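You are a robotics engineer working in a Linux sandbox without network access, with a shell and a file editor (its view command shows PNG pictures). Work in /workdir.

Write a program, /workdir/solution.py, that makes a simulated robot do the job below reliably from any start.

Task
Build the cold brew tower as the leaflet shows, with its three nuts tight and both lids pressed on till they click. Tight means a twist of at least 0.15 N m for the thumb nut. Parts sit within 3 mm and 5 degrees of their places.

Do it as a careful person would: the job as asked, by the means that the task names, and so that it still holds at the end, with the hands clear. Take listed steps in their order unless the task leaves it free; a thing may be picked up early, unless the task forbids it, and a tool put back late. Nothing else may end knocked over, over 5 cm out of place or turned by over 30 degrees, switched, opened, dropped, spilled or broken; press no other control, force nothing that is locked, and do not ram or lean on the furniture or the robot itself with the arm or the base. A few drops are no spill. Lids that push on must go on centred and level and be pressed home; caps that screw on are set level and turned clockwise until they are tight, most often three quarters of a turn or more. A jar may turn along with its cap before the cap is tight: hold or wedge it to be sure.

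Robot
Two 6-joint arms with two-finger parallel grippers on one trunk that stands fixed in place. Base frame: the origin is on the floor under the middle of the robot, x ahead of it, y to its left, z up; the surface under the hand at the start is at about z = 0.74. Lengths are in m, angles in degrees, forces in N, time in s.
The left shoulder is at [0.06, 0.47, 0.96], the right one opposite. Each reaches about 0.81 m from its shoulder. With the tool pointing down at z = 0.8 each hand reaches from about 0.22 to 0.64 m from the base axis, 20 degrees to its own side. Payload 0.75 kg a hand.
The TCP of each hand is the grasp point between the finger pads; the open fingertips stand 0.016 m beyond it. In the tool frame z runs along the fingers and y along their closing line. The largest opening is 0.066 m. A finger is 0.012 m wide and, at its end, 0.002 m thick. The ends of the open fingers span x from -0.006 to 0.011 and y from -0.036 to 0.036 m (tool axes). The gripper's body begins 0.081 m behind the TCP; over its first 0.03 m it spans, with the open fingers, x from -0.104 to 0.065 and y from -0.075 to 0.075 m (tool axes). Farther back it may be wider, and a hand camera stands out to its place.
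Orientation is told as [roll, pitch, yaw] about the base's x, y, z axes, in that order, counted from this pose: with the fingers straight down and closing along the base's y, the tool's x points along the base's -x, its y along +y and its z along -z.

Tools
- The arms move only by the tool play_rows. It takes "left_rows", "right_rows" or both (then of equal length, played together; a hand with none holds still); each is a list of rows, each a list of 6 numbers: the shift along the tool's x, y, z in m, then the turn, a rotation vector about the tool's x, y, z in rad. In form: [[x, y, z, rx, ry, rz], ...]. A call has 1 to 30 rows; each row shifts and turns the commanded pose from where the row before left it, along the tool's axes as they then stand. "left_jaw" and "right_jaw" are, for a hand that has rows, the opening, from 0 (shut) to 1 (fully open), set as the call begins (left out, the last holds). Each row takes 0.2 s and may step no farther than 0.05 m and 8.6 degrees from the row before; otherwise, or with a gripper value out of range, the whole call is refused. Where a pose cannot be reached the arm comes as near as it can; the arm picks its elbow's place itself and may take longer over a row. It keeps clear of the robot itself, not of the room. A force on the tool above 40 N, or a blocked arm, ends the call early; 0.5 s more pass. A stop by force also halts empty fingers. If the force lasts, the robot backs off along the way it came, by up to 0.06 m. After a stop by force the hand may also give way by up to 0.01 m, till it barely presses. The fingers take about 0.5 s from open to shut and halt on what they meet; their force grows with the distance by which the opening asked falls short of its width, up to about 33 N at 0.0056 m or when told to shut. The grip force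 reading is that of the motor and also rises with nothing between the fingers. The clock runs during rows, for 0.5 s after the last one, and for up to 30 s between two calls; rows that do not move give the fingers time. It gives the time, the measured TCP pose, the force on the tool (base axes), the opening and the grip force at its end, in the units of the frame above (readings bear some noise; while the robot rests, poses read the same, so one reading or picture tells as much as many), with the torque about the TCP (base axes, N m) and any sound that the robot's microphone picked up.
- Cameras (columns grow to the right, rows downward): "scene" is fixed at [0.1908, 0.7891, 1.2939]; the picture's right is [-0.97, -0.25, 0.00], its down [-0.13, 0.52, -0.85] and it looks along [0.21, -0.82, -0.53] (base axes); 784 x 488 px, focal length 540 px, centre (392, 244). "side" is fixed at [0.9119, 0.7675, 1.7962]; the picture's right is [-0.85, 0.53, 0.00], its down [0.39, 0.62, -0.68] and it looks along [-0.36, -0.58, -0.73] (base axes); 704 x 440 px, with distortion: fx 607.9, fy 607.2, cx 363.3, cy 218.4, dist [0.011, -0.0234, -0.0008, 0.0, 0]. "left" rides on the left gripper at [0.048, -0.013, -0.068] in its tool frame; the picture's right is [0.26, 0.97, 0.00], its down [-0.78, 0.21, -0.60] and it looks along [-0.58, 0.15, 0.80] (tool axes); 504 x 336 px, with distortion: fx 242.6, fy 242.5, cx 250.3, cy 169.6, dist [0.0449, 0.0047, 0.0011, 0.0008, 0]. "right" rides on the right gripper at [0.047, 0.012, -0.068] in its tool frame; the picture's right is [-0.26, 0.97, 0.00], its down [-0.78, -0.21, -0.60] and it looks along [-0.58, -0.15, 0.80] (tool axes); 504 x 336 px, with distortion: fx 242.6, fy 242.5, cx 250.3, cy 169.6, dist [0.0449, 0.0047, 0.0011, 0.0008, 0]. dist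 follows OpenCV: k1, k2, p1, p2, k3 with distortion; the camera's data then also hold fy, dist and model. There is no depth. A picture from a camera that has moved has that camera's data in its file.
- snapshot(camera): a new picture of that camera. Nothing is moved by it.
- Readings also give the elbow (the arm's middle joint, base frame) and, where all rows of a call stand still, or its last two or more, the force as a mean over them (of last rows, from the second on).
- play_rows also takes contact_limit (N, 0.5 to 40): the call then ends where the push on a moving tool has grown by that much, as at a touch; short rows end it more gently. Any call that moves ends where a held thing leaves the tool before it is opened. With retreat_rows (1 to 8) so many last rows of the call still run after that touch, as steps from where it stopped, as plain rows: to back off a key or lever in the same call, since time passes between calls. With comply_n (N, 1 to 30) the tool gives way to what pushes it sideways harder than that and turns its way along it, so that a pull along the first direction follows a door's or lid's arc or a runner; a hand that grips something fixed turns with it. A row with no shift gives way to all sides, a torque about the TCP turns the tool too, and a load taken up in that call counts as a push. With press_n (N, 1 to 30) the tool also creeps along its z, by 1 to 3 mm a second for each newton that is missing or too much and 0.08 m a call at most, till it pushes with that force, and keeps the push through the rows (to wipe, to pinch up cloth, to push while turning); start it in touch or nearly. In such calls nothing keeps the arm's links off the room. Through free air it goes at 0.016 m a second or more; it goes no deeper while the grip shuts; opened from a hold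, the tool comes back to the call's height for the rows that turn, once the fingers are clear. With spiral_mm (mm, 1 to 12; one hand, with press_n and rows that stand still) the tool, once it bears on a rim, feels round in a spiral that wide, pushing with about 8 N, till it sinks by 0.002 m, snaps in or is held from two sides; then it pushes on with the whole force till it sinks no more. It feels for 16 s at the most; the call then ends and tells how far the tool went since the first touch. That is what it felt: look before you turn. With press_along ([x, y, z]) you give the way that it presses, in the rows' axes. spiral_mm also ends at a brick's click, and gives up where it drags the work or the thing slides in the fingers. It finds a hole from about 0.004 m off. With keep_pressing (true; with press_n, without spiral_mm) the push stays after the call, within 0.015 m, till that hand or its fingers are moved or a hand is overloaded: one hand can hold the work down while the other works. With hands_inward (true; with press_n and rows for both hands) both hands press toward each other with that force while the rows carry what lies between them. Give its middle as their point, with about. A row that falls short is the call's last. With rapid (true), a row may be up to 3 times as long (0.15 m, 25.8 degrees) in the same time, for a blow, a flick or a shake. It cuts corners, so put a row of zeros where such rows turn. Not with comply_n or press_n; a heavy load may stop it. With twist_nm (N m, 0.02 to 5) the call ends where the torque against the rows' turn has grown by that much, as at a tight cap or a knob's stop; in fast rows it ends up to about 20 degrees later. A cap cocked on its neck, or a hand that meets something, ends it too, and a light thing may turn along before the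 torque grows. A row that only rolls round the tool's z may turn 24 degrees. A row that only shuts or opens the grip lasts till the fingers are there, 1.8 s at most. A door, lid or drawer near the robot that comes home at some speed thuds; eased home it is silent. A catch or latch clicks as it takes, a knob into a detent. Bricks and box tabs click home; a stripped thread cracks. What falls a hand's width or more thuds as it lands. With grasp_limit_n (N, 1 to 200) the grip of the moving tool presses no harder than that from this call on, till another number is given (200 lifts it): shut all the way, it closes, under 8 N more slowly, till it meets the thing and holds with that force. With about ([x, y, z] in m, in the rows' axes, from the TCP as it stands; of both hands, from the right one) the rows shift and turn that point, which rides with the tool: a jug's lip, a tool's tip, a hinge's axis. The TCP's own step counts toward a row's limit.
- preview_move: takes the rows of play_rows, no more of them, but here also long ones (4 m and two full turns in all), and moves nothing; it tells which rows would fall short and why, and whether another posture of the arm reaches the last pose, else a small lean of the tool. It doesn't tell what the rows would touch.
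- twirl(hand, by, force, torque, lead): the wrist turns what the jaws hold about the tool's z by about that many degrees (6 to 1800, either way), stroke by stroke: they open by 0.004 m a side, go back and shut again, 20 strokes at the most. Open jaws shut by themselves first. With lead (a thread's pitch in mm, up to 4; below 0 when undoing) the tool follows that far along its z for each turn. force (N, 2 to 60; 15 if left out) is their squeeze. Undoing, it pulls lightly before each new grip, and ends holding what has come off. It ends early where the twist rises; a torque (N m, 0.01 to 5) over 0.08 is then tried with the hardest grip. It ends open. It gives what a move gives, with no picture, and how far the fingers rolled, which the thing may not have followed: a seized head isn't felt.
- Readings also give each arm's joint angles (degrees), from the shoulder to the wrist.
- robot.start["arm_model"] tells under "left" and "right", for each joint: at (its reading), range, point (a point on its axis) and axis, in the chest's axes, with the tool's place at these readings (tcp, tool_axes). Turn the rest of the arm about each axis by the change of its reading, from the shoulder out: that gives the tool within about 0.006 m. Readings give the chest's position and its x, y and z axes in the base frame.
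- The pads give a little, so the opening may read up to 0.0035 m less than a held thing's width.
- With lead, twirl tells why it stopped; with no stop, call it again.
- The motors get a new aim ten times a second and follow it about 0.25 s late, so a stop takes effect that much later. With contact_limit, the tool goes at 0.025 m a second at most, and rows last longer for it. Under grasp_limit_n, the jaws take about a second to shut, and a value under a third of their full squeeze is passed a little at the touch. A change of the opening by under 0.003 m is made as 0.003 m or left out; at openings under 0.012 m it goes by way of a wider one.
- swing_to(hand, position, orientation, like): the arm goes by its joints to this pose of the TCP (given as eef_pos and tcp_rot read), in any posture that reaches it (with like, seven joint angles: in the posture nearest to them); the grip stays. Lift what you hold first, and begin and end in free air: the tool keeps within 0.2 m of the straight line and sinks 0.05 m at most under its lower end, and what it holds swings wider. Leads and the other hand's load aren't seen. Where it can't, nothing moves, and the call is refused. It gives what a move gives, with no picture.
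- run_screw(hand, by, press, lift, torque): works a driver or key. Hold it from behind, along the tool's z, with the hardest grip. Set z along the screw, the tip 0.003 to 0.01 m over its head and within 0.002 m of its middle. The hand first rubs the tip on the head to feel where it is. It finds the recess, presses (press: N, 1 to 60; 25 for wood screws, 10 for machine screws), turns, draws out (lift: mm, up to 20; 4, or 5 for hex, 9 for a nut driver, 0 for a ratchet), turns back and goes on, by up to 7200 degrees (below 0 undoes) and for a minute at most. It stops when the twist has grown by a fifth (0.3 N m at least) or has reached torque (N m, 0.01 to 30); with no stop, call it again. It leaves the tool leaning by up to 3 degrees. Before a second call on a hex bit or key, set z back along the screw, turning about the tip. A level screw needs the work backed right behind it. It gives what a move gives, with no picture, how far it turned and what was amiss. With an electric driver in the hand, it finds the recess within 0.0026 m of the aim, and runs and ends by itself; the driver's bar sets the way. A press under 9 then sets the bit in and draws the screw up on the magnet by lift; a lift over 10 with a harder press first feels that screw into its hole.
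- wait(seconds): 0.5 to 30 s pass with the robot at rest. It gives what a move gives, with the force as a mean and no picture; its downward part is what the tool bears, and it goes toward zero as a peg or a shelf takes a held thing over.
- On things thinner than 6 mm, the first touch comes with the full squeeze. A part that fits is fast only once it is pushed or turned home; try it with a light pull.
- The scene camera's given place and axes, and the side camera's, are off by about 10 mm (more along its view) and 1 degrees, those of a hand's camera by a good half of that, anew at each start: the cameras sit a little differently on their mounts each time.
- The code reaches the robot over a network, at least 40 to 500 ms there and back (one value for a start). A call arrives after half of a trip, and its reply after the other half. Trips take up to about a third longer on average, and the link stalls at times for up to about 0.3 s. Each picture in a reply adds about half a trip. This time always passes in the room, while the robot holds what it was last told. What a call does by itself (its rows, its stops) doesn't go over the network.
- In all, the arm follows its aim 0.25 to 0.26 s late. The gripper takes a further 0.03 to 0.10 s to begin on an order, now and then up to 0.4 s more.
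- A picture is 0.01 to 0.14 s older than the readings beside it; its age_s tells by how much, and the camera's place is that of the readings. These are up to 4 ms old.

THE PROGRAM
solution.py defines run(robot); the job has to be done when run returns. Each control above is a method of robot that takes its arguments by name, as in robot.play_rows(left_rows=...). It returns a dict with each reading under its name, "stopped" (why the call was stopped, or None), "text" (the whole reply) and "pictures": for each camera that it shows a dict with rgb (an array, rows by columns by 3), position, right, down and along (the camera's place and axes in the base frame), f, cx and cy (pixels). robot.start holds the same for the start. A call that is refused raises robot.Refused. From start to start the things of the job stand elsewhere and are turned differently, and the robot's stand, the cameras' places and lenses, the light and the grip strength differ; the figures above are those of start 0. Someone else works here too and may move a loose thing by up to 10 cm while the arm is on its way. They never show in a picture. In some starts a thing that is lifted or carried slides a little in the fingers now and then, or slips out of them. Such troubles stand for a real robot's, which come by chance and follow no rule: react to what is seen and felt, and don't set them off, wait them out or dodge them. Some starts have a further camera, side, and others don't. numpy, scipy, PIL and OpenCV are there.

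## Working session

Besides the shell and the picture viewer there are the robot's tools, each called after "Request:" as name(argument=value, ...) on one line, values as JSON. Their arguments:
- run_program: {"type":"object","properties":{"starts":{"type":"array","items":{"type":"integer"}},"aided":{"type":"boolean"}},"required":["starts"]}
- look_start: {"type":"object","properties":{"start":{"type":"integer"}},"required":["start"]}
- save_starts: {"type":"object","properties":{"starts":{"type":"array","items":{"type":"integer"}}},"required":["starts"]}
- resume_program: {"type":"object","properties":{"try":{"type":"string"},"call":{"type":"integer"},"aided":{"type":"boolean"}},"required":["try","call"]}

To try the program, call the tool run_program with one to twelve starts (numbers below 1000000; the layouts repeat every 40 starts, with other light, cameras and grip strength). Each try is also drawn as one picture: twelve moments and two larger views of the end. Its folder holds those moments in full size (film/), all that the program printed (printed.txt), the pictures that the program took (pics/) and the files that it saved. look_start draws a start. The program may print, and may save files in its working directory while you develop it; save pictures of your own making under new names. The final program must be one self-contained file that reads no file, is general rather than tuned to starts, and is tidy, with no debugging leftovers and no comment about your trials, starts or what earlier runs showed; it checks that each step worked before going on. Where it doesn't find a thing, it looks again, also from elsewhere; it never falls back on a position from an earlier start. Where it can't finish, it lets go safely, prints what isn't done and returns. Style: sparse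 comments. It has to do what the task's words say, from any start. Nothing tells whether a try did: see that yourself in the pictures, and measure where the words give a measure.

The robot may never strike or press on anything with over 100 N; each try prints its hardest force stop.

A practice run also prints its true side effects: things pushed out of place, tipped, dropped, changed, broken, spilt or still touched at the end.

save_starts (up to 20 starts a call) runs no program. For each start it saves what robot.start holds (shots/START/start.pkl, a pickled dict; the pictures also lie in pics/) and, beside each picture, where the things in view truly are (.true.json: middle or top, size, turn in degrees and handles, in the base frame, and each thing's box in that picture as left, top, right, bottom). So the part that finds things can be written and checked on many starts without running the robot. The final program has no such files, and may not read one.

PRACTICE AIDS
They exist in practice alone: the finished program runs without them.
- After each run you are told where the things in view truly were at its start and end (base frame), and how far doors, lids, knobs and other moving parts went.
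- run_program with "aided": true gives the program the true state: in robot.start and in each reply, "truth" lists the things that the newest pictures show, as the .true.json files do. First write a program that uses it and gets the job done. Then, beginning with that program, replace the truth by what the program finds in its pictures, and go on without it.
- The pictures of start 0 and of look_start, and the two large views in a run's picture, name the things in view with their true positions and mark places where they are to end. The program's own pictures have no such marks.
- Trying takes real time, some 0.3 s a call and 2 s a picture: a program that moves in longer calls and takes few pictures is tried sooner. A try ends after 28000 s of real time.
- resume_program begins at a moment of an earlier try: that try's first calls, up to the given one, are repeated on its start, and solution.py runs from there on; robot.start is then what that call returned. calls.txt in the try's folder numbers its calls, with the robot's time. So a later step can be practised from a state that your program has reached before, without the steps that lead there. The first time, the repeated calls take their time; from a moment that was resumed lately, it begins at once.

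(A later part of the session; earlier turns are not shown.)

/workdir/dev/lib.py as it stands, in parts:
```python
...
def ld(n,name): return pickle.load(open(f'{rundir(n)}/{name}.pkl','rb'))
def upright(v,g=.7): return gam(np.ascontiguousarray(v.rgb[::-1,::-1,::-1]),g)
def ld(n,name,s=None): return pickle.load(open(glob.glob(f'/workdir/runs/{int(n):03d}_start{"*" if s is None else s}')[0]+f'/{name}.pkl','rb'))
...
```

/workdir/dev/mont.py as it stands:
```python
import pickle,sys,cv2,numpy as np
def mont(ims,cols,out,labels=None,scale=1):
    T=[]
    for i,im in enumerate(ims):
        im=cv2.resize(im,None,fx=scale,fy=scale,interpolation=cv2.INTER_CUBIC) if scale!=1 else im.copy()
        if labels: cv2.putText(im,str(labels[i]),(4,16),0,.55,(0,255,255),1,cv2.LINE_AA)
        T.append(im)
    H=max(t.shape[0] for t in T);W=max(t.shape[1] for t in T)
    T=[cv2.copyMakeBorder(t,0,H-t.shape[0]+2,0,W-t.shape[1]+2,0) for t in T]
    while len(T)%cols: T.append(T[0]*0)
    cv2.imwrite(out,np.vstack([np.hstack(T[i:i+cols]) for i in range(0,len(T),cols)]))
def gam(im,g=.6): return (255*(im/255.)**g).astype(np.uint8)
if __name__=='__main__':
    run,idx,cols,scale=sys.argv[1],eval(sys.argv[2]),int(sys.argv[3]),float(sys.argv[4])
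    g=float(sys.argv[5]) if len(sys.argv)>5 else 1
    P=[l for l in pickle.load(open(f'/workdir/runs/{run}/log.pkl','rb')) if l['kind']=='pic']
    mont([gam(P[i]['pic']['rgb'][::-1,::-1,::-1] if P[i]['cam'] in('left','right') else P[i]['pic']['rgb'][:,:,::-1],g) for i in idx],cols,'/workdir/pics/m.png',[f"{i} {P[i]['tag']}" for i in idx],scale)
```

```bash
cd /workdir; cat src/c_arm.py src/d_view.py
```

```text
# ---------------------------------------------------------------- arms

SINGULAR = 7 * DEG


def from_reading(position, angles):
    return frame(Rotation.from_euler("xyz", angles, degrees=True).as_matrix() @ DOWN, position)


def lag(hand, q):
    """How far gravity carries each joint past its order, and how far friction holds it back."""
    load = gravity_torque(hand, q)
    sag = load * [0, 0.143, 0.15, 1.3, 0.5, 0] + [0, 0.25, 0, 0, 0, 0]
    band = np.abs(load) * [0, 0.0925, 0, 0, 0, 0] + [0.24, 0.05, 0.48, 0.1, 0.15, 0.5]
    return sag * DEG, band * DEG


class Arm:
    """One arm, moved in terms of its true joint angles."""

    def __init__(self, robot, hand):
        self.robot, self.hand = robot, hand
        self.partner = self.load = self.aimed = None
        self.offset, self.push, self.bias = np.zeros((3, 6))
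        self.in_step = False
        self.heard = ""
        self.read(robot.start)
        self.lens = robot.start["pictures"][hand]
        self.mount = self.nominal_mount = inverse(self.pose) @ camera_pose(self.lens)

    @property
    def q(self):
        return self.reading + self.offset

    @property
    def pose(self):
        return forward(self.hand, self.q)

    def points(self, fine, width=None, load=True):
        points = hand_points(self.hand, round((self.width if width is None else width) / MM), fine)
        return np.vstack([points, carry(self.load.seat, self.load.shape.skin)]) if load and self.load else points

    def read(self, reply):
        q = np.radians(np.delete(reply[self.hand + "_joint angles"], 2)) * SENSE[self.hand]
        told, model = from_reading(reply[self.hand + "_eef_pos"], reply[self.hand + "_tcp_rot"]), forward(self.hand, q)
        miss = np.r_[told[:3, 3] - model[:3, 3], to_rotvec(told[:3, :3] @ model[:3, :3].T)]
        weight = np.repeat([10.0, 1.0], 3)
        j = jacobian(self.hand, q) * weight[:, None]
        self.reading = q + np.linalg.solve(j.T @ j + np.eye(6), j.T @ (miss * weight))
        self.width = reply[self.hand + "_grip_width"]
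        self.force = np.array(reply[self.hand + "_wrist_force"])

    def take(self, reply):
        self.read(reply)
        self.partner.read(reply)
        self.heard += " ".join(str(value) for key, value in reply.items() if "sound" in key or "hear" in key)
        amiss = reply["stopped"] or next((key for key in reply if "out of reach" in key), None)
        if amiss:
            self.aimed = forward(self.hand, self.reading - lag(self.hand, self.q)[0])
            self.in_step, self.push = False, np.zeros(6)
            raise Halted(str(amiss))

    def orders(self, path):
        """Orders that bring the joints along a path in spite of sag and friction."""
        sag, band = lag(self.hand, path)
        at, orders = self.q, []
        for q, down, drag in zip(path, sag, band):
            moving = np.abs(q - at) > 0.045 * DEG
            self.push = np.where(moving, np.sign(q - at) * drag, self.push)
            at = np.where(moving, q, at)
            orders.append(at - self.offset - down + self.push + self.bias)
        return np.array(orders)

    def swing(self, q):
        order = self.orders(np.array([q]))[0]
        pose = forward(self.hand, order)
        angles = Rotation.from_matrix(pose[:3, :3] @ DOWN.T).as_euler("xyz", degrees=True)
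        like = np.insert(np.degrees(order) * SENSE[self.hand], 2, 0)
        reply = self.robot.swing_to(hand=self.hand, position=pose[:3, 3].tolist(), orientation=angles.tolist(),
                                    like=like.tolist())
        self.aimed, self.in_step = pose, True
        self.take(reply)

    def send(self, orders, rest=2, **options):
        """Plays orders as rows, which the robot takes to four decimals, and then rests for some rows."""
        rows = []
        for goal in forward(self.hand, orders):
            distance, angle = apart(self.aimed, goal)
            for pose in blend(self.aimed, goal, 1 + int(max(distance / 0.048, angle / (8.4 * DEG)))):
                step = inverse(self.aimed) @ pose
                rows.append(np.r_[step[:3, 3], to_rotvec(step[:3, :3])].round(4))
                self.aimed = twisted(self.aimed, rows[-1])
        rows = np.array(rows + [np.zeros(6)] * rest)
        for chunk in np.array_split(rows, 1 + (len(rows) - 1) // 30):
            self.take(self.robot.play_rows(**{self.hand + "_rows": chunk.tolist()}, **options))

    def follow(self, path, speed=0.18):
        """Goes through a dense path of joint angles, easing in and out."""
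        path = np.vstack([self.q, path])
        poses = forward(self.hand, path)
        distance, angle = apart(poses[:-1], poses[1:])
        effort = np.maximum(np.maximum(distance, 0.27 * angle), 0.2 * np.abs(np.diff(path, axis=0)).max(1))
        rows = np.r_[0, np.cumsum(effort / (0.2 * speed) + 1e-9)]
        count = int(rows[-1] + (2.5 if speed > 0.05 else 1))
        pace = np.minimum(np.minimum(np.arange(count) + 1, count - np.arange(count)), 3 if speed > 0.05 else 1)
        marks = np.cumsum(pace) / pace.sum() * rows[-1]
        self.send(self.orders(np.column_stack([np.interp(marks, rows, angles) for angles in path.T])))

    def go(self, goal, speed=0.18):
        """Straight in the joints; the stretch where the wrist is straight is left to swing_to."""
        self.bias = np.zeros(6)
        if not self.in_step:
            self.swing(self.q)
        start = self.q
        if start[4] * goal[4] < 0 or min(abs(start[4]), abs(goal[4])) < SINGULAR:
            line = np.linspace(start, goal, 100)
            inside = np.flatnonzero(np.abs(line[:, 4]) < SINGULAR)
            if inside[0] > 10:
                self.follow(line[:inside[0]], speed)
            if inside[-1] > 85:
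                return self.swing(goal)
            self.swing(line[inside[-1]])
        self.follow(np.linspace(self.q, goal, 30), speed)

    def line(self, goal, speed=0.08):
        """The tool goes straight to a pose."""
        distance, angle = apart(self.pose, goal)
        path = trace(self.hand, blend(self.pose, goal, 1 + int(max(distance / 0.005, angle / (2 * DEG)))), self.q)
        if path is None or leeway(path) < -2 * DEG:
            raise Trouble(f"out of the {self.hand} arm's reach")
        self.follow(path, speed)

    def settle(self, goal, within=0.6 * MM, tries=6, point=(0, 0, 0)):
        """Small moves till a point that rides with the tool is where the goal has it; tells whether it got there."""
        q = joints(self.hand, goal, self.q)
        if q is None:
            raise Trouble(f"out of the {self.hand} arm's reach")
        for attempt in range(tries + 1):
            miss = norm((carry(self.pose, point) - carry(goal, point)) * [1, 1, 0.4])
            if miss < within or attempt == tries:
                return miss < 2 * within
            self.push = np.zeros(6)
            self.send(self.orders(np.array([q])), rest=1)
            self.bias = np.clip(self.bias + 0.3 * (q - self.q), -0.4 * DEG, 0.4 * DEG)

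    def jaws(self, width, force=200.0):
        jaw = float(np.clip(width / FULLY_OPEN, 0, 1))
        self.take(self.robot.play_rows(**{self.hand + "_rows": [[0.0] * 6], self.hand + "_jaw": jaw},
                                       grasp_limit_n=force))

    def look(self):
        picture = self.robot.snapshot(camera=self.hand)["pictures"][self.hand]
        reading = joints(self.hand, camera_pose(picture) @ inverse(self.nominal_mount), self.reading)
        if reading is not None and np.abs(reading - self.reading).max() < 4 * DEG:
            self.reading = reading
        return View(self, picture)

    def glimpse(self, q):
        """The view that the camera would have at these joint angles."""
        view = View(self, self.lens)
        view.readings[self.hand] = q - self.offset
        view.locate()
        return view


# ---------------------------------------------------------------- cameras

def camera_pose(picture):
    u, _, v = np.linalg.svd(np.column_stack([picture["right"], picture["down"], picture["along"]]))
    return frame(u @ v, picture["position"])


class View:
    """A picture of a hand's camera, with the state of both arms."""

    def __init__(self, arm, picture):
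        self.arm, self.rgb = arm, np.asarray(picture["rgb"])
        self.focal = np.array([picture["f"], picture.get("fy", picture["f"])])
        self.centre = np.array([picture["cx"], picture["cy"]])
        self.bend = np.asarray(picture.get("dist", np.zeros(5)), float)
        self.readings = {a.hand: a.reading for a in (arm, arm.partner)}
        self.widths = {a.hand: a.width for a in (arm, arm.partner)}
        self.play = np.zeros(6)
        self.locate()

    def tones(self):
        """The picture with its dark parts lifted, so that their edges count as much."""
        return (255 * (self.rgb / 255) ** 0.7).astype(np.float32)

    def locate(self):
        arm = self.arm
        self.tools = {a.hand: forward(a.hand, self.readings[a.hand] + a.offset) for a in (arm, arm.partner)}
        self.q = self.readings[arm.hand] + arm.offset + self.play
        self.pose = forward(arm.hand, self.q) @ arm.mount
        self.eye = self.pose[:3, 3]

    def project(self, points):
        """Pixels of points; those behind or far beside the camera end outside the picture."""
        p = (points - self.eye) @ self.pose[:3, :3]
        depth = np.maximum(p[..., 2], 0.5 * np.hypot(p[..., 0], p[..., 1]) + 1e-9)
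        x, y = p[..., 0] / depth, p[..., 1] / depth
        k1, k2, p1, p2, k3 = self.bend
        r = x * x + y * y
        gain = 1 + r * (k1 + r * (k2 + r * k3))
        return self.centre + self.focal * np.stack([x * gain + 2 * p1 * x * y + p2 * (r + 2 * x * x),
                                                    y * gain + 2 * p2 * x * y + p1 * (r + 2 * y * y)], -1)

    def straightened(self, pixels):
        matrix = np.column_stack([np.vstack([np.diag(self.focal), [0, 0]]), [*self.centre, 1]])
        return cv2.undistortPoints(np.reshape(pixels, (-1, 1, 2)).astype(float), matrix, self.bend).reshape(-1, 2)

    def onto(self, flat, centre, normal):
        """Where the rays through straightened pixels meet a plane."""
        rays = np.column_stack([flat, np.ones(len(flat))]) @ self.pose[:3, :3].T
        return self.eye + rays * ((centre - self.eye) @ normal / (rays @ normal))[:, None]

    def sample(self, image, pixels, order=cv2.INTER_LINEAR):
        grid = np.asarray(pixels, np.float32)
        return cv2.remap(image, grid if grid.ndim == 3 else grid[:, None], None, order).reshape(
            grid.shape[:-1] + image.shape[2:])


def sighting(arm, point, azimuth, slant, distance, roll=0.0, low=12 * DEG):
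    """The tool's pose from which its camera sees a point, low off the picture's middle and so clear of the fingers.

    slant is the angle between the line of sight and straight down."""
    sight = turn(1, low) @ arm.mount[:3, 2]
    axis = np.cross(sight, UP)
    axes = aim(azimuth, slant, roll)
    rotation = axes @ from_rotvec(unit(axis) * np.arcsin(norm(axis)))
    return frame(rotation, point - distance * axes[:, 2] - rotation @ arm.mount[:3, 3])


# ---------------------------------------------------------------- calibration on the leaflet

PRIOR = np.r_[np.full(6, 3 * DEG), np.full(3, 7 * MM), np.full(3, 0.6 * DEG)]
ENCODER = 0.035 * DEG


def camera_jacobian(arm, q):
    """The camera's shift and turn, in its own axes, for the joints' and the mount's errors."""
    pose = forward(arm.hand, q) @ arm.mount
    return np.hstack([np.kron(np.eye(2), pose[:3, :3].T) @ jacobian(arm.hand, q, pose[:3, 3]), np.eye(6)])


def skew(v):
    return np.cross(np.eye(3), v[..., None, :])


def telling_poses(arm, space, centre, count, rng):
    """Postures with the leaflet in view that together tell most about the arm's errors."""
    pool = []
    for azimuth, slant, distance, roll, aside in rng.uniform([-75, 25, 0.24, -65, -0.08], [75, 72, 0.5, 65, 0.08], (900, 5)):
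        q = joints(arm.hand, sighting(arm, centre + [0, aside, 0], azimuth * DEG, slant * DEG, distance, roll * DEG))
        if q is not None and leeway(q) > 8 * DEG and q[4] > 20 * DEG and space.clearance(q, False) > 0.02:
            pose = forward(arm.hand, q) @ arm.mount
            back, lever = pose[:3, :3].T, pose[:3, 3] - centre
            world = np.block([[back, -back @ skew(lever), (back @ lever)[:, None]], [0 * back, back, np.zeros((3, 1))]])
            j = camera_jacobian(arm, q)
            noise = ENCODER**2 * j[:, :6] @ j[:, :6].T + np.diag(np.repeat([0.2 * MM, 0.04 * DEG], 3) ** 2)
            j = np.hstack([j, world])
            pool.append((q, j.T @ np.linalg.solve(noise, j)))
    known, chosen = np.diag(np.r_[PRIOR**-2, np.ones(7)]), []
    for _ in range(min(count, len(pool))):
        q, gain = pool.pop(int(np.argmax([np.linalg.slogdet(known + gain)[1] for _, gain in pool])))
        known = known + gain
        chosen.append(q)
    tour = [arm.q]
    while chosen:
        tour.append(chosen.pop(int(np.argmin([np.abs(q - tour[-1]).max() for q in chosen]))))
    return tour[1:]


def grey_and_mask(view):
    grey = view.rgb.mean(2).astype(np.float32)
    dark = (grey < 0.4 * np.percentile(grey, 97)).astype(np.uint8)
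    return grey, 1 - cv2.dilate(cv2.morphologyEx(dark, cv2.MORPH_OPEN, np.ones((7, 7))), np.ones((7, 7)))


def matched_points(views, leaflet):
    """Sightings (view, point, straightened pixel) of features that two pictures share."""
    sift, found = cv2.SIFT_create(900, contrastThreshold=0.015), []
    for view in views:
        grey, mask = grey_and_mask(view)
        keys, codes = sift.detectAndCompute(grey.astype(np.uint8), mask)
        if len(keys) > 20:
            flat = view.straightened(np.array([key.pt for key in keys]) - 0.25)
            found.append((view, flat, np.sqrt(codes / codes.sum(1, keepdims=True))))
    sightings, points = {view: ([], []) for view in views}, []
    for (one, flat_a, codes_a), (two, flat_b, codes_b) in itertools.combinations(found, 2):
        alike = codes_a @ codes_b.T
        best = alike.argmax(1)
        second, first = np.sqrt(np.maximum(2 - 2 * np.partition(alike, -2, 1)[:, -2:], 0)).T
        a = np.flatnonzero((first < 0.8 * second) & (alike.argmax(0)[best] == np.arange(len(best))))
        if len(a) < 18:
            continue
        agree = cv2.findHomography(flat_a[a], flat_b[best[a]], cv2.RANSAC, 1.2 / one.focal[0])[1]
        a = a[agree.ravel() > 0] if agree is not None else []
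        if len(a) < 18:
            continue
        a = a[np.linspace(0, len(a) - 1, 14).astype(int)]
        here, there = one.onto(flat_a[a], *leaflet), two.onto(flat_b[best[a]], *leaflet)
        if np.median(norm(here - there)) < 0.15:
            for view, flat in ((one, flat_a[a]), (two, flat_b[best[a]])):
                sightings[view][0].extend(range(len(points), len(points) + len(a)))
                sightings[view][1].extend(flat)
            points.extend((here + there) / 2)
    return sightings, np.array(points)


def tracked_points(views, leaflet):
    """Sightings of corners in a mosaic of the leaflet, to a small part of a pixel."""
    centre, normal = leaflet
    across = unit(np.cross(normal, UP))
    axes = np.array([across, np.cross(normal, across)]) * MM
    size = np.array([520, 380])
    grid = centre + (np.dstack(np.meshgrid(*map(np.arange, size))) - size / 2) @ axes
    layers = []
    for view in views:
        pixels = view.project(grid)
        grey, mask = grey_and_mask(view)
        grey, mask = view.sample(grey, pixels, cv2.INTER_CUBIC), view.sample(mask, pixels, cv2.INTER_NEAREST)
        light = cv2.GaussianBlur(grey * mask, (0, 0), 8) / (cv2.GaussianBlur(mask * 1.0, (0, 0), 8) + 1e-6)
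        reach = norm(grid - view.eye)
        grain = reach / view.focal[0] / MM / np.maximum((grid - view.eye) @ normal / reach, 0.05) ** 0.7
        layers.append((((grey / (light + 5) - 1) * mask).astype(np.float32), mask, grain, grey))
    weights = [mask / grain**3 for _, mask, grain, _ in layers]
    mosaic, shade = (np.float32(sum(w * layer[k] for w, layer in zip(weights, layers)) / (sum(weights) + 1e-9)) for k in (0, 3))
    paper = (shade > 0.8 * np.percentile(shade, 90)).astype(np.uint8)
    paper = cv2.erode(cv2.morphologyEx(paper, cv2.MORPH_CLOSE, np.ones((41, 41))), np.ones((15, 15)))
    corners = cv2.goodFeaturesToTrack(mosaic, 300, 0.02, 12, mask=paper, blockSize=9)
    if corners is None:
        raise Trouble("the leaflet can't be made out")
    sightings = {}
    for view, (layer, mask, grain, _) in zip(views, layers):
        soft = cv2.GaussianBlur(mosaic, (0, 0), np.clip(0.6 * np.median(grain), 0.5, 3))
        pair = [np.clip(128 + 200 * image, 0, 255).astype(np.uint8) for image in (soft, layer)]
        moved, kept, _ = cv2.calcOpticalFlowPyrLK(*pair, corners, None, winSize=(21, 21), maxLevel=1, criteria=(3, 30, 0.005))
        whole = cv2.erode(mask, np.ones((25, 25)))
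        ids = [i for i, (old, new) in enumerate(zip(corners[:, 0].tolist(), moved[:, 0].tolist()))
               if kept[i] and whole[int(old[1]), int(old[0])] and cv2.matchTemplate(
                   cv2.getRectSubPix(soft, (21, 21), old), cv2.getRectSubPix(layer, (21, 21), new), cv2.TM_CCOEFF_NORMED) > 0.85]
        if len(ids) >= 12:
            sightings[view] = (ids, view.straightened(view.project(centre + (moved[ids, 0] - size / 2) @ axes)))
    return sightings, centre + (corners[:, 0] - size / 2) @ axes


def solve_bundle(normal, right, free):
    """Solves normal equations whose unknowns after the first free ones are points that don't share terms."""
    normal = normal.tocsr()
    points, mixed = normal[free:, free:].tobsr((3, 3)), normal[free:, :free]
    points.data = np.linalg.inv(points.data)
    carried = points @ mixed
    head = np.linalg.solve((normal[:free, :free] - mixed.T @ carried).toarray(), right[:free] - carried.T @ right[free:])
    return np.r_[head, points @ right[free:] - carried @ head]


def adjust(arms, sightings, points, scales):
    """Bundle adjustment of joint offsets, camera mounts and points; gives the points that fit well."""
    views = [view for view, (ids, _) in sightings.items() if len(ids)]
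    if min(sum(view.arm is arm for view in views) for arm in arms) < 4:
        raise Trouble("the leaflet is seen too seldom")
    first, free = points.copy(), 24 + 6 * len(views)
    stiffness = np.r_[PRIOR, PRIOR, np.full(free - 24, ENCODER), np.full(points.size, 0.1)] ** -2
    for scale in scales:
        blocks, misses, fits = [], [], np.zeros(len(points))
        for k, view in enumerate(views):
            ids, flat = map(np.array, sightings[view])
            p = (points[ids] - view.eye) @ view.pose[:3, :3]
            seen = p[:, :2] / p[:, 2:]
            miss = (flat - seen) * view.focal[0]
            weight = (1 / np.hypot(scale, norm(miss)))[:, None]
            np.add.at(fits, ids, norm(miss) < 2 * scale)
            slope = np.dstack([np.broadcast_to(np.eye(2), (len(p), 2, 2)), -seen]) * (view.focal[0] * weight / p[:, 2:])[..., None]
            camera = np.dstack([-slope, slope @ skew(p)]) @ camera_jacobian(view.arm, view.q)
            values = np.dstack([camera, camera[..., :6], slope @ view.pose[:3, :3].T]).reshape(-1, 21)
            own = np.r_[12 * arms.index(view.arm) + np.arange(12), 24 + 6 * k + np.arange(6)]
            columns = np.repeat(np.column_stack([np.tile(own, (len(p), 1)), free + 3 * ids[:, None] + np.arange(3)]), 2, 0)
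            blocks.append(sparse.csr_matrix((values.ravel(), columns.ravel(), 21 * np.arange(len(values) + 1)),
                                            (len(values), len(stiffness))))
            misses.append((miss * weight).ravel())
        drift = [inverse(arm.nominal_mount) @ arm.mount for arm in arms]
        state = np.concatenate([np.r_[arm.offset, d[:3, 3], to_rotvec(d[:3, :3])] for arm, d in zip(arms, drift)]
                               + [view.play for view in views] + [(points - first).ravel()])
        j = sparse.vstack(blocks)
        step = solve_bundle(j.T @ j + sparse.diags(stiffness), j.T @ np.concatenate(misses) - stiffness * state, free)
        for arm, change in zip(arms, step[:24].reshape(2, 12)):
            arm.offset, arm.mount = arm.offset + change[:6], twisted(arm.mount, change[6:])
        for view, change in zip(views, step[24:free].reshape(-1, 6)):
            view.play = view.play + change
        for view in sightings:
            view.locate()
        points = points + step[free:].reshape(-1, 3)
    return points[fits >= 2], np.sqrt(np.mean([view.play**2 for view in views]))


def plane_through(points, centre, normal):
    for slack in (0.06, 0.02, 0.008, 0.003):
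        near = points[np.abs((points - centre) @ normal) < slack]
        if len(near) < 40:
            raise Trouble("the leaflet can't be made out")
        centre = near.mean(0)
        normal = np.linalg.svd(near - centre, full_matrices=False)[2][2]
    middle = np.percentile(near, [2, 98], axis=0).mean(0)
    return middle - normal * ((middle - centre) @ normal), normal * np.sign(normal[0])


def calibrate(arms, views, leaflet):
    """Finds the arms' and cameras' errors; gives the leaflet's middle and normal."""
    points, _ = adjust(arms, *matched_points(views, leaflet), scales=(20, 10, 5, 3, 2, 1, 1, 0.5, 0.5))
    leaflet = plane_through(points, np.median(points, 0), leaflet[1])
    for _ in range(2):
        points, play = adjust(arms, *tracked_points(views, leaflet), scales=(1, 0.4, 0.2, 0.2))
        leaflet = plane_through(points, *leaflet)
    if play > 1.5 * ENCODER:
        raise Trouble("the cameras and the joints don't agree")
    return leaflet
```

```bash
cd /workdir; cat src/e_parts.py src/f_fit.py src/h_bench.py
```

```text
# ---------------------------------------------------------------- parts

class Shape:
    """Upright rings (x, y, inner radius, outer radius, low, high), and the edges by which they are seen.

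    rims are circles (x, y, radius, height), walls are cylinders (x, y, radius, low, high) seen by their outline."""

    def __init__(self, rings, rims, walls, opaque):
        self.rings, self.rims = np.reshape(rings, (-1, 6)), np.reshape(rims, (-1, 4))
        self.walls, self.opaque = np.reshape(walls, (-1, 5)), np.reshape(opaque, (-1, 6))
        self.radius, self.height = self.rings[:, 3].max(), self.rings[:, 5].max()
        self.glass = not len(self.opaque)

    def __add__(self, other):
        return Shape(*(np.vstack(pair) for pair in zip(self.lists(), other.lists())))

    def lists(self):
        return self.rings, self.rims, self.walls, self.opaque

    def at(self, place):
        x, y, z = place
        return Shape(*(rows + by for rows, by in zip(self.lists(), (
            [x, y, 0, 0, z, z], [x, y, 0, z], [x, y, 0, z, z], [x, y, 0, 0, z, z]))))

    def skin(self):
        return np.array([[x, y, z] + r * heading(a) for x, y, _, r, low, high in self.rings if r > 0
                         for z in spaced(low, high, 0.012) for a in spaced(0, 2 * np.pi, min(1.6, 0.011 / r))[1:]])


def turned(rings, rims, glass=False):
    """A round shape, from rings (inner, outer, low, high) and rims (radius, height) in mm."""
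    rings, rims = (np.pad(np.array(rows) * MM, ((0, 0), (2, 0))) for rows in (rings, rims))
    walls = rings[rings[:, 5] - rings[:, 4] > 5 * MM][:, [0, 1, 3, 4, 5]]
    return Shape(rings, rims, walls, [] if glass else rings)


POSTS = np.array([0.055 * heading(k * 120 * DEG) for k in range(3)])
ROD = turned([(0, 3, 20, 235)], [(2.3, 235)])
PLATE = turned([(0, 75, 4, 16), (30.3, 75, 16, 20)], [(75, 4.3), (75, 20), (30.3, 20), (30.3, 16.5)])
BOARD = turned([(16.7, 68, 0, 8)], [(67.9, 0.2), (67.9, 8), (16.7, 0.3), (16.9, 7.5)])
SHAPES = {
    "base": sum(map(ROD.at, POSTS), PLATE),
    "shelf": sum(map(turned([(0, 0, 0, 0)], [(3.9, 7.6)]).at, POSTS), BOARD),
    "sleeve": turned([(3.5, 9, 0, 95)], [(8.9, 0.5), (8.8, 95), (4.7, 95)]),
    "nut": turned([(0, 9, 0, 5), (0, 12.5, 5, 14.5), (0, 10.3, 14.5, 18)], [(12.2, 5.5), (12.4, 14.5), (10.3, 18)]),
    "coaster": turned([(0, 29.2, 0, 10), (26.4, 29.2, 10, 13)], [(29, 1), (29.2, 13), (26.4, 12.5)]),
    "beaker": turned([(0, 25, 0, 3), (23, 25, 3, 60)], [(24.2, 60), (25.1, 40.5), (25.1, 30.3), (25.1, 20), (23.5, 3.5)], True),
    "brown lid": turned([(7.8, 23.2, 0, 10), (7.8, 25.9, 10, 16)], [(23.2, 2.6), (25.9, 10), (25.8, 16), (7.8, 16)]),
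    "cup": turned([(0, 15.4, 0, 21), (21, 23, 21, 64)], [(22.4, 64), (22.9, 56), (22.9, 50.2), (22.5, 21.5), (15, 1)], True),
    "filter": turned([(0, 18.5, 0, 4), (0, 2.1, 4, 50), (0, 6.3, 50, 62)], [(18.5, 4.2), (6.3, 49.8), (6.3, 61.3)]),
    "tank": turned([(0, 15.5, 0, 16), (27, 29.1, 16, 72)], [(28, 72), (29, 58), (29, 54), (29, 50), (29, 46), (28, 16.5)], True),
    "pale lid": turned([(3.2, 27.2, 0, 10), (3.2, 29.9, 10, 16)], [(27.2, 2.6), (29.9, 10), (29.8, 16), (3.2, 16)]),
    "needle": turned([(0, 2.5, 0, 76), (0, 8, 76, 89)], [(8.1, 76), (8, 89)]),
    "holder": turned([(3.7, 11, 0, 26)], [(11, 0), (11, 26), (3.7, 26)])}


class Thing:
    """A part; its seat is its pose in the room, or in the tool that holds it."""

    def __init__(self, name, seat, shape=None):
        self.name, self.seat, self.shape = name, seat, shape or SHAPES[name]
        self.holder = None

    @property
    def pose(self):
        return self.holder.pose @ self.seat if self.holder else self.seat

    @property
    def place(self):
        return self.pose[:3, 3]

    def seen_in(self, view):
        return view.tools[self.holder.hand] @ self.seat if self.holder else self.seat

    def rings(self):
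        """Upright rings that cover it, even where it leans."""
        x, y, inner, outer, low, high = self.shape.rings.T
        ends = [carry(self.pose, np.column_stack([x, y, z])) for z in (low, high)]
        lean = norm(self.pose[:2, 2])
        sway, rise = lean * (high - low) / 2, lean * outer
        return np.column_stack([(ends[0] + ends[1])[:, :2] / 2, np.where(inner > 0, inner - sway, -1), outer + sway,
                                np.minimum(*ends)[:, 2] - rise, np.maximum(*ends)[:, 2] + rise])[outer > 0]


# ---------------------------------------------------------------- fitting shapes to pictures

def behind_rings(eye, points, rings, slack):
    """Which points the rings, grown by slack, hide from an eye; all in the rings' frame."""
    ray = (points - eye)[:, None]
    start = eye[:2] - rings[:, :2]
    inner, outer, low, high = (rings[:, 2:] + np.array([-1, 1, -1, 1]) * slack).T
    rise = np.where(np.abs(ray[..., 2]) < 1e-9, 1e-9, ray[..., 2])
    first, last = np.clip(np.sort([(low - eye[2]) / rise, (high - eye[2]) / rise], 0), 0, 1)
    flat = ray[..., :2]
    nearest = np.clip(-(flat * start).sum(-1) / ((flat * flat).sum(-1) + 1e-12), first, last)
    at_first, at_last, at_nearest = (norm(start + t[..., None] * flat) for t in (first, last, nearest))
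    return ((last > first) & (at_nearest < outer) & ((np.maximum(at_first, at_last) > inner) | (rings[:, 2] == 0))).any(1)


def behind_hands(view, points):
    hidden = np.zeros(len(points), bool)
    for hand, tool in view.tools.items():
        back = inverse(tool)
        eye, ends = carry(back, view.eye), carry(back, points)
        for planes in hand_planes(hand, round(view.widths[hand] / MM))[:2 if hand == view.arm.hand else None]:
            outside = planes[:, :3] @ eye + planes[:, 3] - 1.2 * MM
            closing = (ends - eye) @ planes[:, :3].T
            t = -outside / np.where(np.abs(closing) < 1e-12, 1e-12, closing)
            hidden |= np.where(closing < 0, t, 0).max(1) < np.minimum(np.where(closing >= 0, t, 1).min(1), 1)
    return hidden


def in_sight(view, points, things, own=None):
    pixels = view.project(points)
    seen = ((pixels > 4) & (pixels < np.array(view.rgb.shape[1::-1]) - 5)).all(1) & ~behind_hands(view, points)
    for thing in things:
        if not thing.shape.glass and seen.any():
            back = inverse(thing.seen_in(view))
            seen[seen] = ~behind_rings(carry(back, view.eye), carry(back, points[seen]), thing.shape.opaque,
                                       -0.25 * MM if thing is own else 0.3 * MM)
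    return seen


def outline(thing, view, things):
    """Points of a thing's edges that a view shows, and the edges' directions, in the thing's frame."""
    pose, points, along = thing.seen_in(view), [np.zeros((0, 3))], [np.zeros((0, 3))]
    eye = carry(inverse(pose), view.eye)
    for x, y, radius, z in thing.shape.rims:
        step = 4 * norm(eye - [x, y, z]) / view.focal[0]
        angles = np.linspace(0, 2 * np.pi, int(np.clip(2 * np.pi * radius / step, 12, 120)), endpoint=False)
        out = np.column_stack([np.cos(angles), np.sin(angles), 0 * angles])
        points.append([x, y, z] + radius * out)
        along.append(np.cross(UP, out))
    for x, y, radius, low, high in thing.shape.walls:
        away = eye[:2] - [x, y]
        if norm(away) > 1.2 * radius:
            step = 4 * norm(eye - [x, y, (low + high) / 2]) ** 2 / norm(away) / view.focal[0]
            levels = spaced(low + 1.5 * MM, high - 1.5 * MM, step)[:, None] * UP
            for side in (-1, 1):
                points.append([x, y, 0] + radius * heading(bearing(away) + side * np.arccos(radius / norm(away))) + levels)
                along.append(0 * levels + UP)
    points, along = np.vstack(points), np.vstack(along)
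    seen = in_sight(view, carry(pose, points), {thing, *things}, thing)
    return points[seen], along[seen]


def edge_profiles(thing, views, things, reach):
    """For each edge point: the contrast across the edge, every half pixel, and its pixels' shift per twist of the thing."""
    profiles, slopes = [np.zeros((0, 4 * reach + 1))], [np.zeros((0, 6))]
    for view in views:
        points, along = outline(thing, view, things)
        if not len(points):
            continue
        pose = thing.seen_in(view)
        nudges = [along] + [0 * points + axis for axis in np.eye(3)]
        pixels = view.project(carry(pose, points))
        tangent, *shifts = (view.project(carry(pose, points + 1e-5 * nudge)) - pixels for nudge in nudges)
        tangent = unit(tangent)
        normal = tangent[:, ::-1] * [1, -1]
        slope = np.column_stack([(shift * normal).sum(1) for shift in shifts]) / 1e-5
        slopes.append(np.hstack([slope, np.cross(points, slope)]))
        line = pixels[:, None] + normal[:, None] * np.arange(-reach - 6, reach + 6.1, 0.5)[:, None]
        colours = sum(view.sample(view.tones, line + k * tangent[:, None], cv2.INTER_CUBIC) for k in (-1.3, 0, 1.3)) / 3
        change = (ndimage.gaussian_filter1d(colours, 1.1, axis=1, order=1) ** 2).sum(2)
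        contrast = 2 * np.sqrt(ndimage.gaussian_filter1d(change, 2.2 if thing.shape.glass else 0.6, axis=1))
        contrast = contrast / (contrast + 12)
        profiles.append((contrast - 0.7 * ndimage.gaussian_filter1d(contrast, 7, axis=1))[:, 12:-12])
    return np.vstack(profiles), np.vstack(slopes)


def read_off(profiles, shifts):
    index = np.clip(np.rint(2 * shifts).astype(int) + profiles.shape[1] // 2, 0, profiles.shape[1] - 1)
    return profiles[np.arange(len(profiles)), index]


def best_twist(profiles, slopes, spread, off):
    """Searches the twists that spread allows, ever more narrowly, for the one that puts most edges on contrast."""
    rng = np.random.default_rng(0)
    slopes = slopes @ spread
    guesses = np.vstack([np.zeros(6), rng.normal(size=(1500, 6))])
    stride = np.linalg.cholesky(np.linalg.inv(slopes.T @ slopes / len(slopes) + np.eye(6)))
    for blur in (1.6, 1.0, 0.6, 0.4):
        soft = ndimage.gaussian_filter1d(profiles, 2 * blur, axis=1)
        soft[:, [0, -1]] = soft.mean()
        scores = read_off(soft, guesses @ slopes.T).mean(1) - 0.0015 * norm(guesses + off) ** 2
        best = guesses[np.argsort(-scores)[:30]]
        guesses = np.vstack([best, (best + rng.normal(size=(25, 30, 6)) @ stride.T * blur * 0.6).reshape(-1, 6)])
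    return spread @ best[0]


def nearest_peaks(profiles):
    """Offset in pixels and height of the contrast's peak that best explains each edge point."""
    offsets = (np.arange(profiles.shape[1]) - profiles.shape[1] // 2) / 2
    before, here, after = profiles[:, :-2], profiles[:, 1:-1], profiles[:, 2:]
    heights = np.where((here > before) & (here >= after), np.maximum(here, 0), 0)
    pick = np.arange(len(here)), (heights * np.exp(-0.5 * (offsets[1:-1] / 1.3) ** 2)).argmax(1)
    bend = np.minimum(before[pick] + after[pick] - 2 * here[pick], -1e-6)
    return offsets[1:-1][pick[1]] + np.clip((before[pick] - after[pick]) / (4 * bend), -0.3, 0.3), heights[pick]


def fit(thing, views, things, spread):
    """Moves a thing, about as far as spread allows, onto its edges; gives the share of them found, and how many.

    spread holds standard deviations of its twist, or is a matrix whose columns are such twists."""
    spread = np.diag(spread) if np.ndim(spread) == 1 else spread
    start, back = thing.seat, np.linalg.pinv(spread)

    def moved():
        change = inverse(start) @ thing.seat
        return back @ np.r_[change[:3, 3], to_rotvec(change[:3, :3])]

    for scale in (1.0, 0.35):
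        slopes = edge_profiles(thing, views, things, 1)[1]
        if len(slopes) < 10:
            return 0.0, 0
        reach = int(np.clip(3 * scale * np.percentile(norm(slopes @ spread), 90), 3, 45))
        profiles, slopes = edge_profiles(thing, views, things, reach)
        thing.seat = twisted(thing.seat, best_twist(profiles, slopes, scale * spread, scale * moved()))
    for slack in (0.9, 0.6, 0.5):
        profiles, slopes = edge_profiles(thing, views, things, 3)
        if len(slopes) < 10:
            return 0.0, 0
        offsets, heights = nearest_peaks(profiles)
        slopes, off, step = slopes @ spread, moved(), np.zeros(6)
        for _ in range(5):
            weights = np.minimum(heights / 0.2, 1) ** 2 / (1 + ((offsets - slopes @ step) / slack) ** 2) ** 2
            step = np.linalg.solve(slopes.T * weights @ slopes + np.eye(6), slopes.T @ (weights * offsets) - off)
        thing.seat = twisted(thing.seat, spread @ step)
    found = (heights > 0.09) & (np.abs(offsets - slopes @ step) < 0.9)
    return found.mean(), found.sum()


# ---------------------------------------------------------------- the bench

PARKED = {"left": np.radians([12, -22, 105, 0, 85, 0]), "right": np.radians([-12, -22, 105, 0, 85, 0])}
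LEAFLET_AHEAD = np.array([0.79, -0.08, 0.87]), unit(np.array([0.87, 0, -0.5]))
UNSEEN = [(0.48, -0.02, 0, 0.27, 0, 0.985), (0.7, 0, 0, 0.75, 0, 0.85)]


class Bench:
    """The arms, what is known of the things before them, and ways of looking."""

    def __init__(self, robot):
        self.arms = self.left, self.right = [Arm(robot, hand) for hand in SHOULDER]
        self.left.partner, self.right.partner = self.right, self.left
        self.leaflet, self.unseen, self.things = LEAFLET_AHEAD, UNSEEN, []
        self.rng = np.random.default_rng(0)

    def space(self, arm, without=(), **options):
        rings = [ring for thing in self.things if not thing.holder and thing not in without for ring in thing.rings()]
        return Space(arm, self.unseen + rings, self.leaflet, **options)

    def travel(self, arm, q, speed=0.18):
        for corner in self.space(arm).route(arm.q, q)[1:]:
            arm.go(corner, speed)

    def park(self, arm):
        if np.abs(arm.q - PARKED[arm.hand]).max() > 3 * DEG:
            self.travel(arm, PARKED[arm.hand])

    def wake(self):
        for arm in self.arms:
            arm.swing(arm.q - [0, max(0.02, (1.06 - arm.pose[2, 3]) / 0.45), 0, 0, 0, 0])
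        for arm in self.arms:
            self.park(arm)

    def calibrate(self):
        views = []
        for attempt in range(3):
            for arm in self.arms:
                for q in telling_poses(arm, self.space(arm), self.leaflet[0], 7 if attempt else 12, self.rng):
                    self.travel(arm, q)
                    views.append(arm.look())
                self.park(arm)
            try:
                self.leaflet = calibrate(self.arms, views, self.leaflet)
                return
            except Trouble:
                if attempt == 2:
                    raise

    def survey(self, spots, count, arms=None):
        """Pictures, from as many sides as may be, of places on the table."""
        pool = []
        for arm in arms or self.arms:
            space = self.space(arm, other=False)
            for spot, (swing, slant, distance) in zip(self.rng.choice(spots, 700), self.rng.uniform(
                    [-45, 5, 0.2], [45, 55, 0.45], (700, 3))):
                azimuth = bearing(spot - SHOULDER[arm.hand]) + swing * DEG
                q = joints(arm.hand, sighting(arm, spot, azimuth, slant * DEG, distance, low=5 * DEG))
                if q is not None and leeway(q) > 4 * DEG and q[4] > 12 * DEG and space.clearance(q, False) > 0.03:
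                    view = arm.glimpse(q)
                    rays = view.eye - spots
                    pool.append((arm, q, in_sight(view, spots, []) * rays[:, 2] ** 0.5 / norm(rays) ** 2.5 / 12))
        covered, chosen, views = np.zeros(len(spots)), [], []
        for _ in range(min(count, len(pool))):
            best = int(np.argmin([np.exp(-covered - np.minimum(gain, 1)).sum() for _, _, gain in pool]))
            arm, q, gain = pool.pop(best)
            covered += np.minimum(gain, 1)
            chosen.append((arm, q))
            pool = [entry for entry in pool if entry[0] is not arm or np.abs(entry[1] - q).max() > 12 * DEG]
        for arm in self.arms:
            tour = [q for owner, q in chosen if owner is arm]
            if tour:
                self.park(arm.partner)
            while tour:
                self.travel(arm, tour.pop(int(np.argmin([np.abs(q - arm.q).max() for q in tour]))))
                views.append(arm.look())
        return views
```

```bash
cd /workdir; cat dev/harness.py dev/mk.sh dev/lib.py dev/x5.py dev/fake0.py
```

```text
# ================================================================ DEV HARNESS (not in the final program)
import sys as _sys, types as _types, pickle as _pickle, time as _time, traceback as _tb, os as _os
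np.set_printoptions(precision=2, suppress=True, linewidth=200)
_mod = _sys.modules.setdefault('sol', _types.ModuleType('sol'))
def _register():
    for _k, _v in list(globals().items()):
        if isinstance(_v, type) and _v.__module__ in (globals().get('__name__'), 'builtins', 'sol') and _k[0] != '_' and _v.__name__ == _k:
            try: _v.__module__ = 'sol'; setattr(_mod, _k, _v)
            except TypeError: pass
class Rec:
    def __init__(s, robot):
        s.r = robot; s.start = robot.start; s.Refused = getattr(robot, 'Refused', Exception); s.n = 0; s.log = []; s.t = robot.start.get('time', 0); s.truth = robot.start.get('truth')
    def __getattr__(s, name):
        if name.startswith('__'): raise AttributeError(name)
        f = getattr(s.r, name)
        def call(**kw):
            s.n += 1
            try: o = f(**kw)
            except Exception as e:
                say('REFUSED', name, repr(e)[:300]); raise
            s.t = o.get('time', s.t)
            if 'truth' in o: s.truth = o['truth']
            s.log.append((s.n, name, kw, {k: v for k, v in o.items() if k not in ('pictures', 'text')}))
            odd = {k: v for k, v in o.items() if v is not None and name != 'snapshot' and k not in ('text', 'time', 'pictures', 'truth', 'taken', 'taken ', 'chest position', 'chest axes') and not k.startswith(('left_', 'right_')) and 'joints allow' not in k}
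            if odd: say('ODD', name, odd)
            return o
        return call
    def __reduce__(s): return (type(None), ())
REC = None; LINES = []; KEEP = []
def say(*a):
    LINES.append(f"[{REC.n if REC else 0} {REC.t if REC else 0:.0f}] " + ' '.join(str(x) for x in a))
    if not REC: print(LINES[-1])
def save(name, obj):
    _register(); _pickle.dump(obj, open(name + '.pkl', 'wb'))
def harnessed(fn):
    def run(robot):
        global REC
        REC = Rec(robot); t = _time.time()
        try: fn(REC)
        except BaseException: say(_tb.format_exc()); print(_tb.format_exc()[-900:])
        finally:
            say('real', round(_time.time() - t), 'cpu', round(_time.process_time()))
            open('say.txt', 'w').write('\n'.join(LINES) + '\n'); save('calls', REC.log); save('keep', KEEP); print(LINES[-1])
    return run
#!/bin/sh
cd /workdir; (cat src/*.py dev/harness.py; for f in "$@"; do cat dev/$f; done) > solution.py; python3 -m py_compile solution.py
import glob,sys,types,pickle,json,time
_m=sys.modules.setdefault('sol',types.ModuleType('sol'))
for _f in sorted(glob.glob('/workdir/src/*.py'))+['/workdir/dev/harness.py']: exec(compile(open(_f).read(),_f,'exec'),_m.__dict__)
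globals().update({k:v for k,v in _m.__dict__.items() if not k.startswith('__')})
sol=_m
sys.path.insert(0,'/workdir/dev')
from mont import mont,gam
def rundir(n): return glob.glob(f'/workdir/runs/{int(n):03d}_*')[0]
def ld(n,name): return pickle.load(open(f'{rundir(n)}/{name}.pkl','rb'))
def upright(v,g=.7): return gam(np.ascontiguousarray(v.rgb[::-1,::-1,::-1]),g)
def ld(n,name,s=None): return pickle.load(open(glob.glob(f'/workdir/runs/{int(n):03d}_start{"*" if s is None else s}')[0]+f'/{name}.pkl','rb'))
def overlay(v,things,around=None,size=320,zoom=None,others=None,g=1):
    c=around if around is not None else things[0];T=c.seen_in(v);px=v.project(carry(T,c.shape.skin));px=np.clip(px,0,[503,335]);lo,hi=px.min(0),px.max(0)
    S=max(hi-lo)*1.15+10 if zoom is None else zoom;k=size/S;o=(lo+hi)/2-S/2
    im=cv2.warpAffine(np.clip(v.tones,0,255).astype(np.uint8)[...,::-1],np.array([[k,0,-o[0]*k],[0,k,-o[1]*k]]),(size,size),flags=cv2.INTER_CUBIC)
    for t,col in zip(things,itertools.cycle([(0,255,0),(255,0,255),(0,255,255)])):
        P,_=outline(t,v,others or things)
        for p in (v.project(carry(t.seen_in(v),P))-o)*k: cv2.circle(im,(int(p[0]*8),int(p[1]*8)),6,col,-1,cv2.LINE_AA,3)
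    return np.ascontiguousarray(im[::-1,::-1])
@harnessed
def run(robot):
    b = Bench(robot); b.wake()
    cal = []; c0 = calibrate
    def spy(arms, views, leaflet): cal[:] = views; return c0(arms, views, leaflet)
    globals()['calibrate'] = spy
    b.calibrate()
    say(b.leaflet, np.degrees(np.std([v.play for v in cal], 0)) * 100)
    spots = np.array([[x, y, 0.77] for x in np.arange(0.25, 0.77, 0.04) for y in np.arange(-0.7, 0.58, 0.04)])
    spots = spots[((spots - b.leaflet[0]) @ b.leaflet[1] < -0.02) | (abs(spots[:, 1] - b.leaflet[0][1]) > 0.2)]
    t = _time.time(); views = b.survey(spots, 18); say('survey', _time.time() - t)
    save('survey', (b, cal, views, robot.truth))
from lib import *
import os
os.chdir('/tmp')
class Fake:
    Refused=Exception
    def __init__(s,n):
        s.start=pickle.load(open(f'/workdir/shots/{n}/start.pkl','rb'));s.t=0
        s.q={h:np.radians(np.delete(s.start[h+'_joint angles'],2))*SENSE[h] for h in SHOULDER};s.w={h:.066 for h in SHOULDER}
    def reply(s):
        o={'stopped':None,'time':s.t}
        for h,q in s.q.items():
            q=q+lag(h,q)[0];T=forward(h,q)
            o.update({h+'_joint angles':np.insert(np.degrees(q)*SENSE[h],2,0),h+'_eef_pos':T[:3,3],h+'_tcp_rot':Rotation.from_matrix(T[:3,:3]@DOWN.T).as_euler('xyz',degrees=True),h+'_grip_width':s.w[h],h+'_wrist_force':[0,0,0]})
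        return o
    def swing_to(s,hand,position,orientation,like):
        s.q[hand]=joints(hand,from_reading(position,orientation),np.radians(np.delete(like,2))*SENSE[hand]);s.t+=2;return s.reply()
    def play_rows(s,**kw):
        for h in SHOULDER:
            rows=kw.get(h+'_rows')
            if rows is None: continue
            assert 1<=len(rows)<=30
            T=forward(h,s.q[h])
            for r in np.array(rows):
                assert norm(r[:3])<=.05 and norm(r[3:])<=8.6*DEG
                T=twisted(T,r);s.q[h]=joints(h,T,s.q[h]);assert s.q[h] is not None
            s.t+=.2*len(rows)+.6
        return s.reply()
    def snapshot(s,camera): return {'pictures':s.start['pictures']}
if __name__=='__main__':
    sol.calibrate=lambda a,v,l:l;sol.save=lambda *a:0
    exec(open('/workdir/dev/'+sys.argv[1]).read(),sol.__dict__);sol.SETTLE=False
    sol.run(Fake(int(sys.argv[2])))
```

```bash
cd /workdir/dev; cat v2.py mont.py; cat > d0.py <<'E'
from lib import *
b,cal,views,truth=ld(14,'survey',int(sys.argv[1]))
print(len(views)); 
for t in truth: print({k:(np.round(v,3).tolist() if not isinstance(v,str) and not isinstance(v,dict) else v) for k,v in t.items() if k in('name','middle','top','size','turn')})
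cv2.imwrite('../pics/m.png',np.vstack([np.hstack([cv2.resize(upright(v),(336,224),interpolation=cv2.INTER_AREA) for v in views[i:i+5]]+[np.zeros((224,336,3),np.uint8)]*(5-len(views[i:i+5]))) for i in range(0,len(views),5)]))
E
python3 d0.py 1
```

```text
from lib import *
s=int(sys.argv[1])
arms,leaflet,views,survey,truths=ld(8,'survey',s)
X,Y=np.meshgrid(np.arange(.8,.2,-.001),np.arange(.62,-.68,-.001),indexing='ij');G=np.dstack([X,Y,0*X+.76])
acc=0;W=1e-9
for v in survey:
    px=v.project(G);g,m=grey_and_mask(v);im=v.sample(v.rgb,px).astype(float)
    ins=v.sample(np.ones(v.rgb.shape[:2],np.float32),px)*(v.sample((cv2.blur(g,(5,5))>48).astype(np.float32),px)+.001)
    w=ins/norm(G-v.eye)**12;acc=acc+im*w[...,None];W=W+w
im=(acc/W[...,None]).astype(np.uint8)[...,::-1].copy();im=gam(im,.7)
for x in np.arange(.2,.81,.1): cv2.putText(im,f'{x:.1f}',(0,int((.8-x)*1000)),0,.4,(0,255,255));cv2.line(im,(0,int((.8-x)*1000)),(1300,int((.8-x)*1000)),(0,255,255))
for y in np.arange(-.6,.61,.1): cv2.putText(im,f'{y:.1f}',(int((.62-y)*1000),12),0,.4,(0,255,255));cv2.line(im,(int((.62-y)*1000),0),(int((.62-y)*1000),600),(0,255,255))
cv2.imwrite('/workdir/pics/m.png',im)
import pickle,sys,cv2,numpy as np
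def mont(ims,cols,out,labels=None,scale=1):
    T=[]
    for i,im in enumerate(ims):
        im=cv2.resize(im,None,fx=scale,fy=scale,interpolation=cv2.INTER_CUBIC) if scale!=1 else im.copy()
        if labels: cv2.putText(im,str(labels[i]),(4,16),0,.55,(0,255,255),1,cv2.LINE_AA)
        T.append(im)
    H=max(t.shape[0] for t in T);W=max(t.shape[1] for t in T)
    T=[cv2.copyMakeBorder(t,0,H-t.shape[0]+2,0,W-t.shape[1]+2,0) for t in T]
    while len(T)%cols: T.append(T[0]*0)
    cv2.imwrite(out,np.vstack([np.hstack(T[i:i+cols]) for i in range(0,len(T),cols)]))
def gam(im,g=.6): return (255*(im/255.)**g).astype(np.uint8)
if __name__=='__main__':
    run,idx,cols,scale=sys.argv[1],eval(sys.argv[2]),int(sys.argv[3]),float(sys.argv[4])
    g=float(sys.argv[5]) if len(sys.argv)>5 else 1
    P=[l for l in pickle.load(open(f'/workdir/runs/{run}/log.pkl','rb')) if l['kind']=='pic']
    mont([gam(P[i]['pic']['rgb'][::-1,::-1,::-1] if P[i]['cam'] in('left','right') else P[i]['pic']['rgb'][:,:,::-1],g) for i in idx],cols,'/workdir/pics/m.png',[f"{i} {P[i]['tag']}" for i in idx],scale)
18
{'name': 'tower base', 'size': [0.15, 0.15, 0.235]}
{'name': 'bamboo sleeve', 'size': [0.018, 0.017, 0.095]}
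{'name': 'bamboo sleeve', 'size': [0.018, 0.017, 0.095]}
{'name': 'bamboo sleeve', 'size': [0.018, 0.017, 0.095]}
{'name': 'bamboo sleeve', 'size': [0.018, 0.017, 0.095]}
{'name': 'bamboo sleeve', 'size': [0.018, 0.017, 0.095]}
{'name': 'bamboo sleeve', 'size': [0.018, 0.017, 0.095]}
{'name': 'round shelf', 'size': [0.136, 0.136, 0.008]}
{'name': 'round shelf', 'size': [0.136, 0.136, 0.008]}
{'name': 'cork coaster', 'size': [0.058, 0.058, 0.013]}
{'name': 'coffee beaker', 'size': [0.05, 0.05, 0.06]}
{'name': 'narrow brew cup', 'size': [0.046, 0.046, 0.064]}
{'name': 'filter disc', 'size': [0.037, 0.037, 0.062]}
{'name': 'wide water tank', 'size': [0.058, 0.058, 0.072]}
{'name': 'drip needle', 'size': [0.016, 0.016, 0.089]}
{'name': 'thumb nut', 'size': [0.025, 0.025, 0.018]}
```

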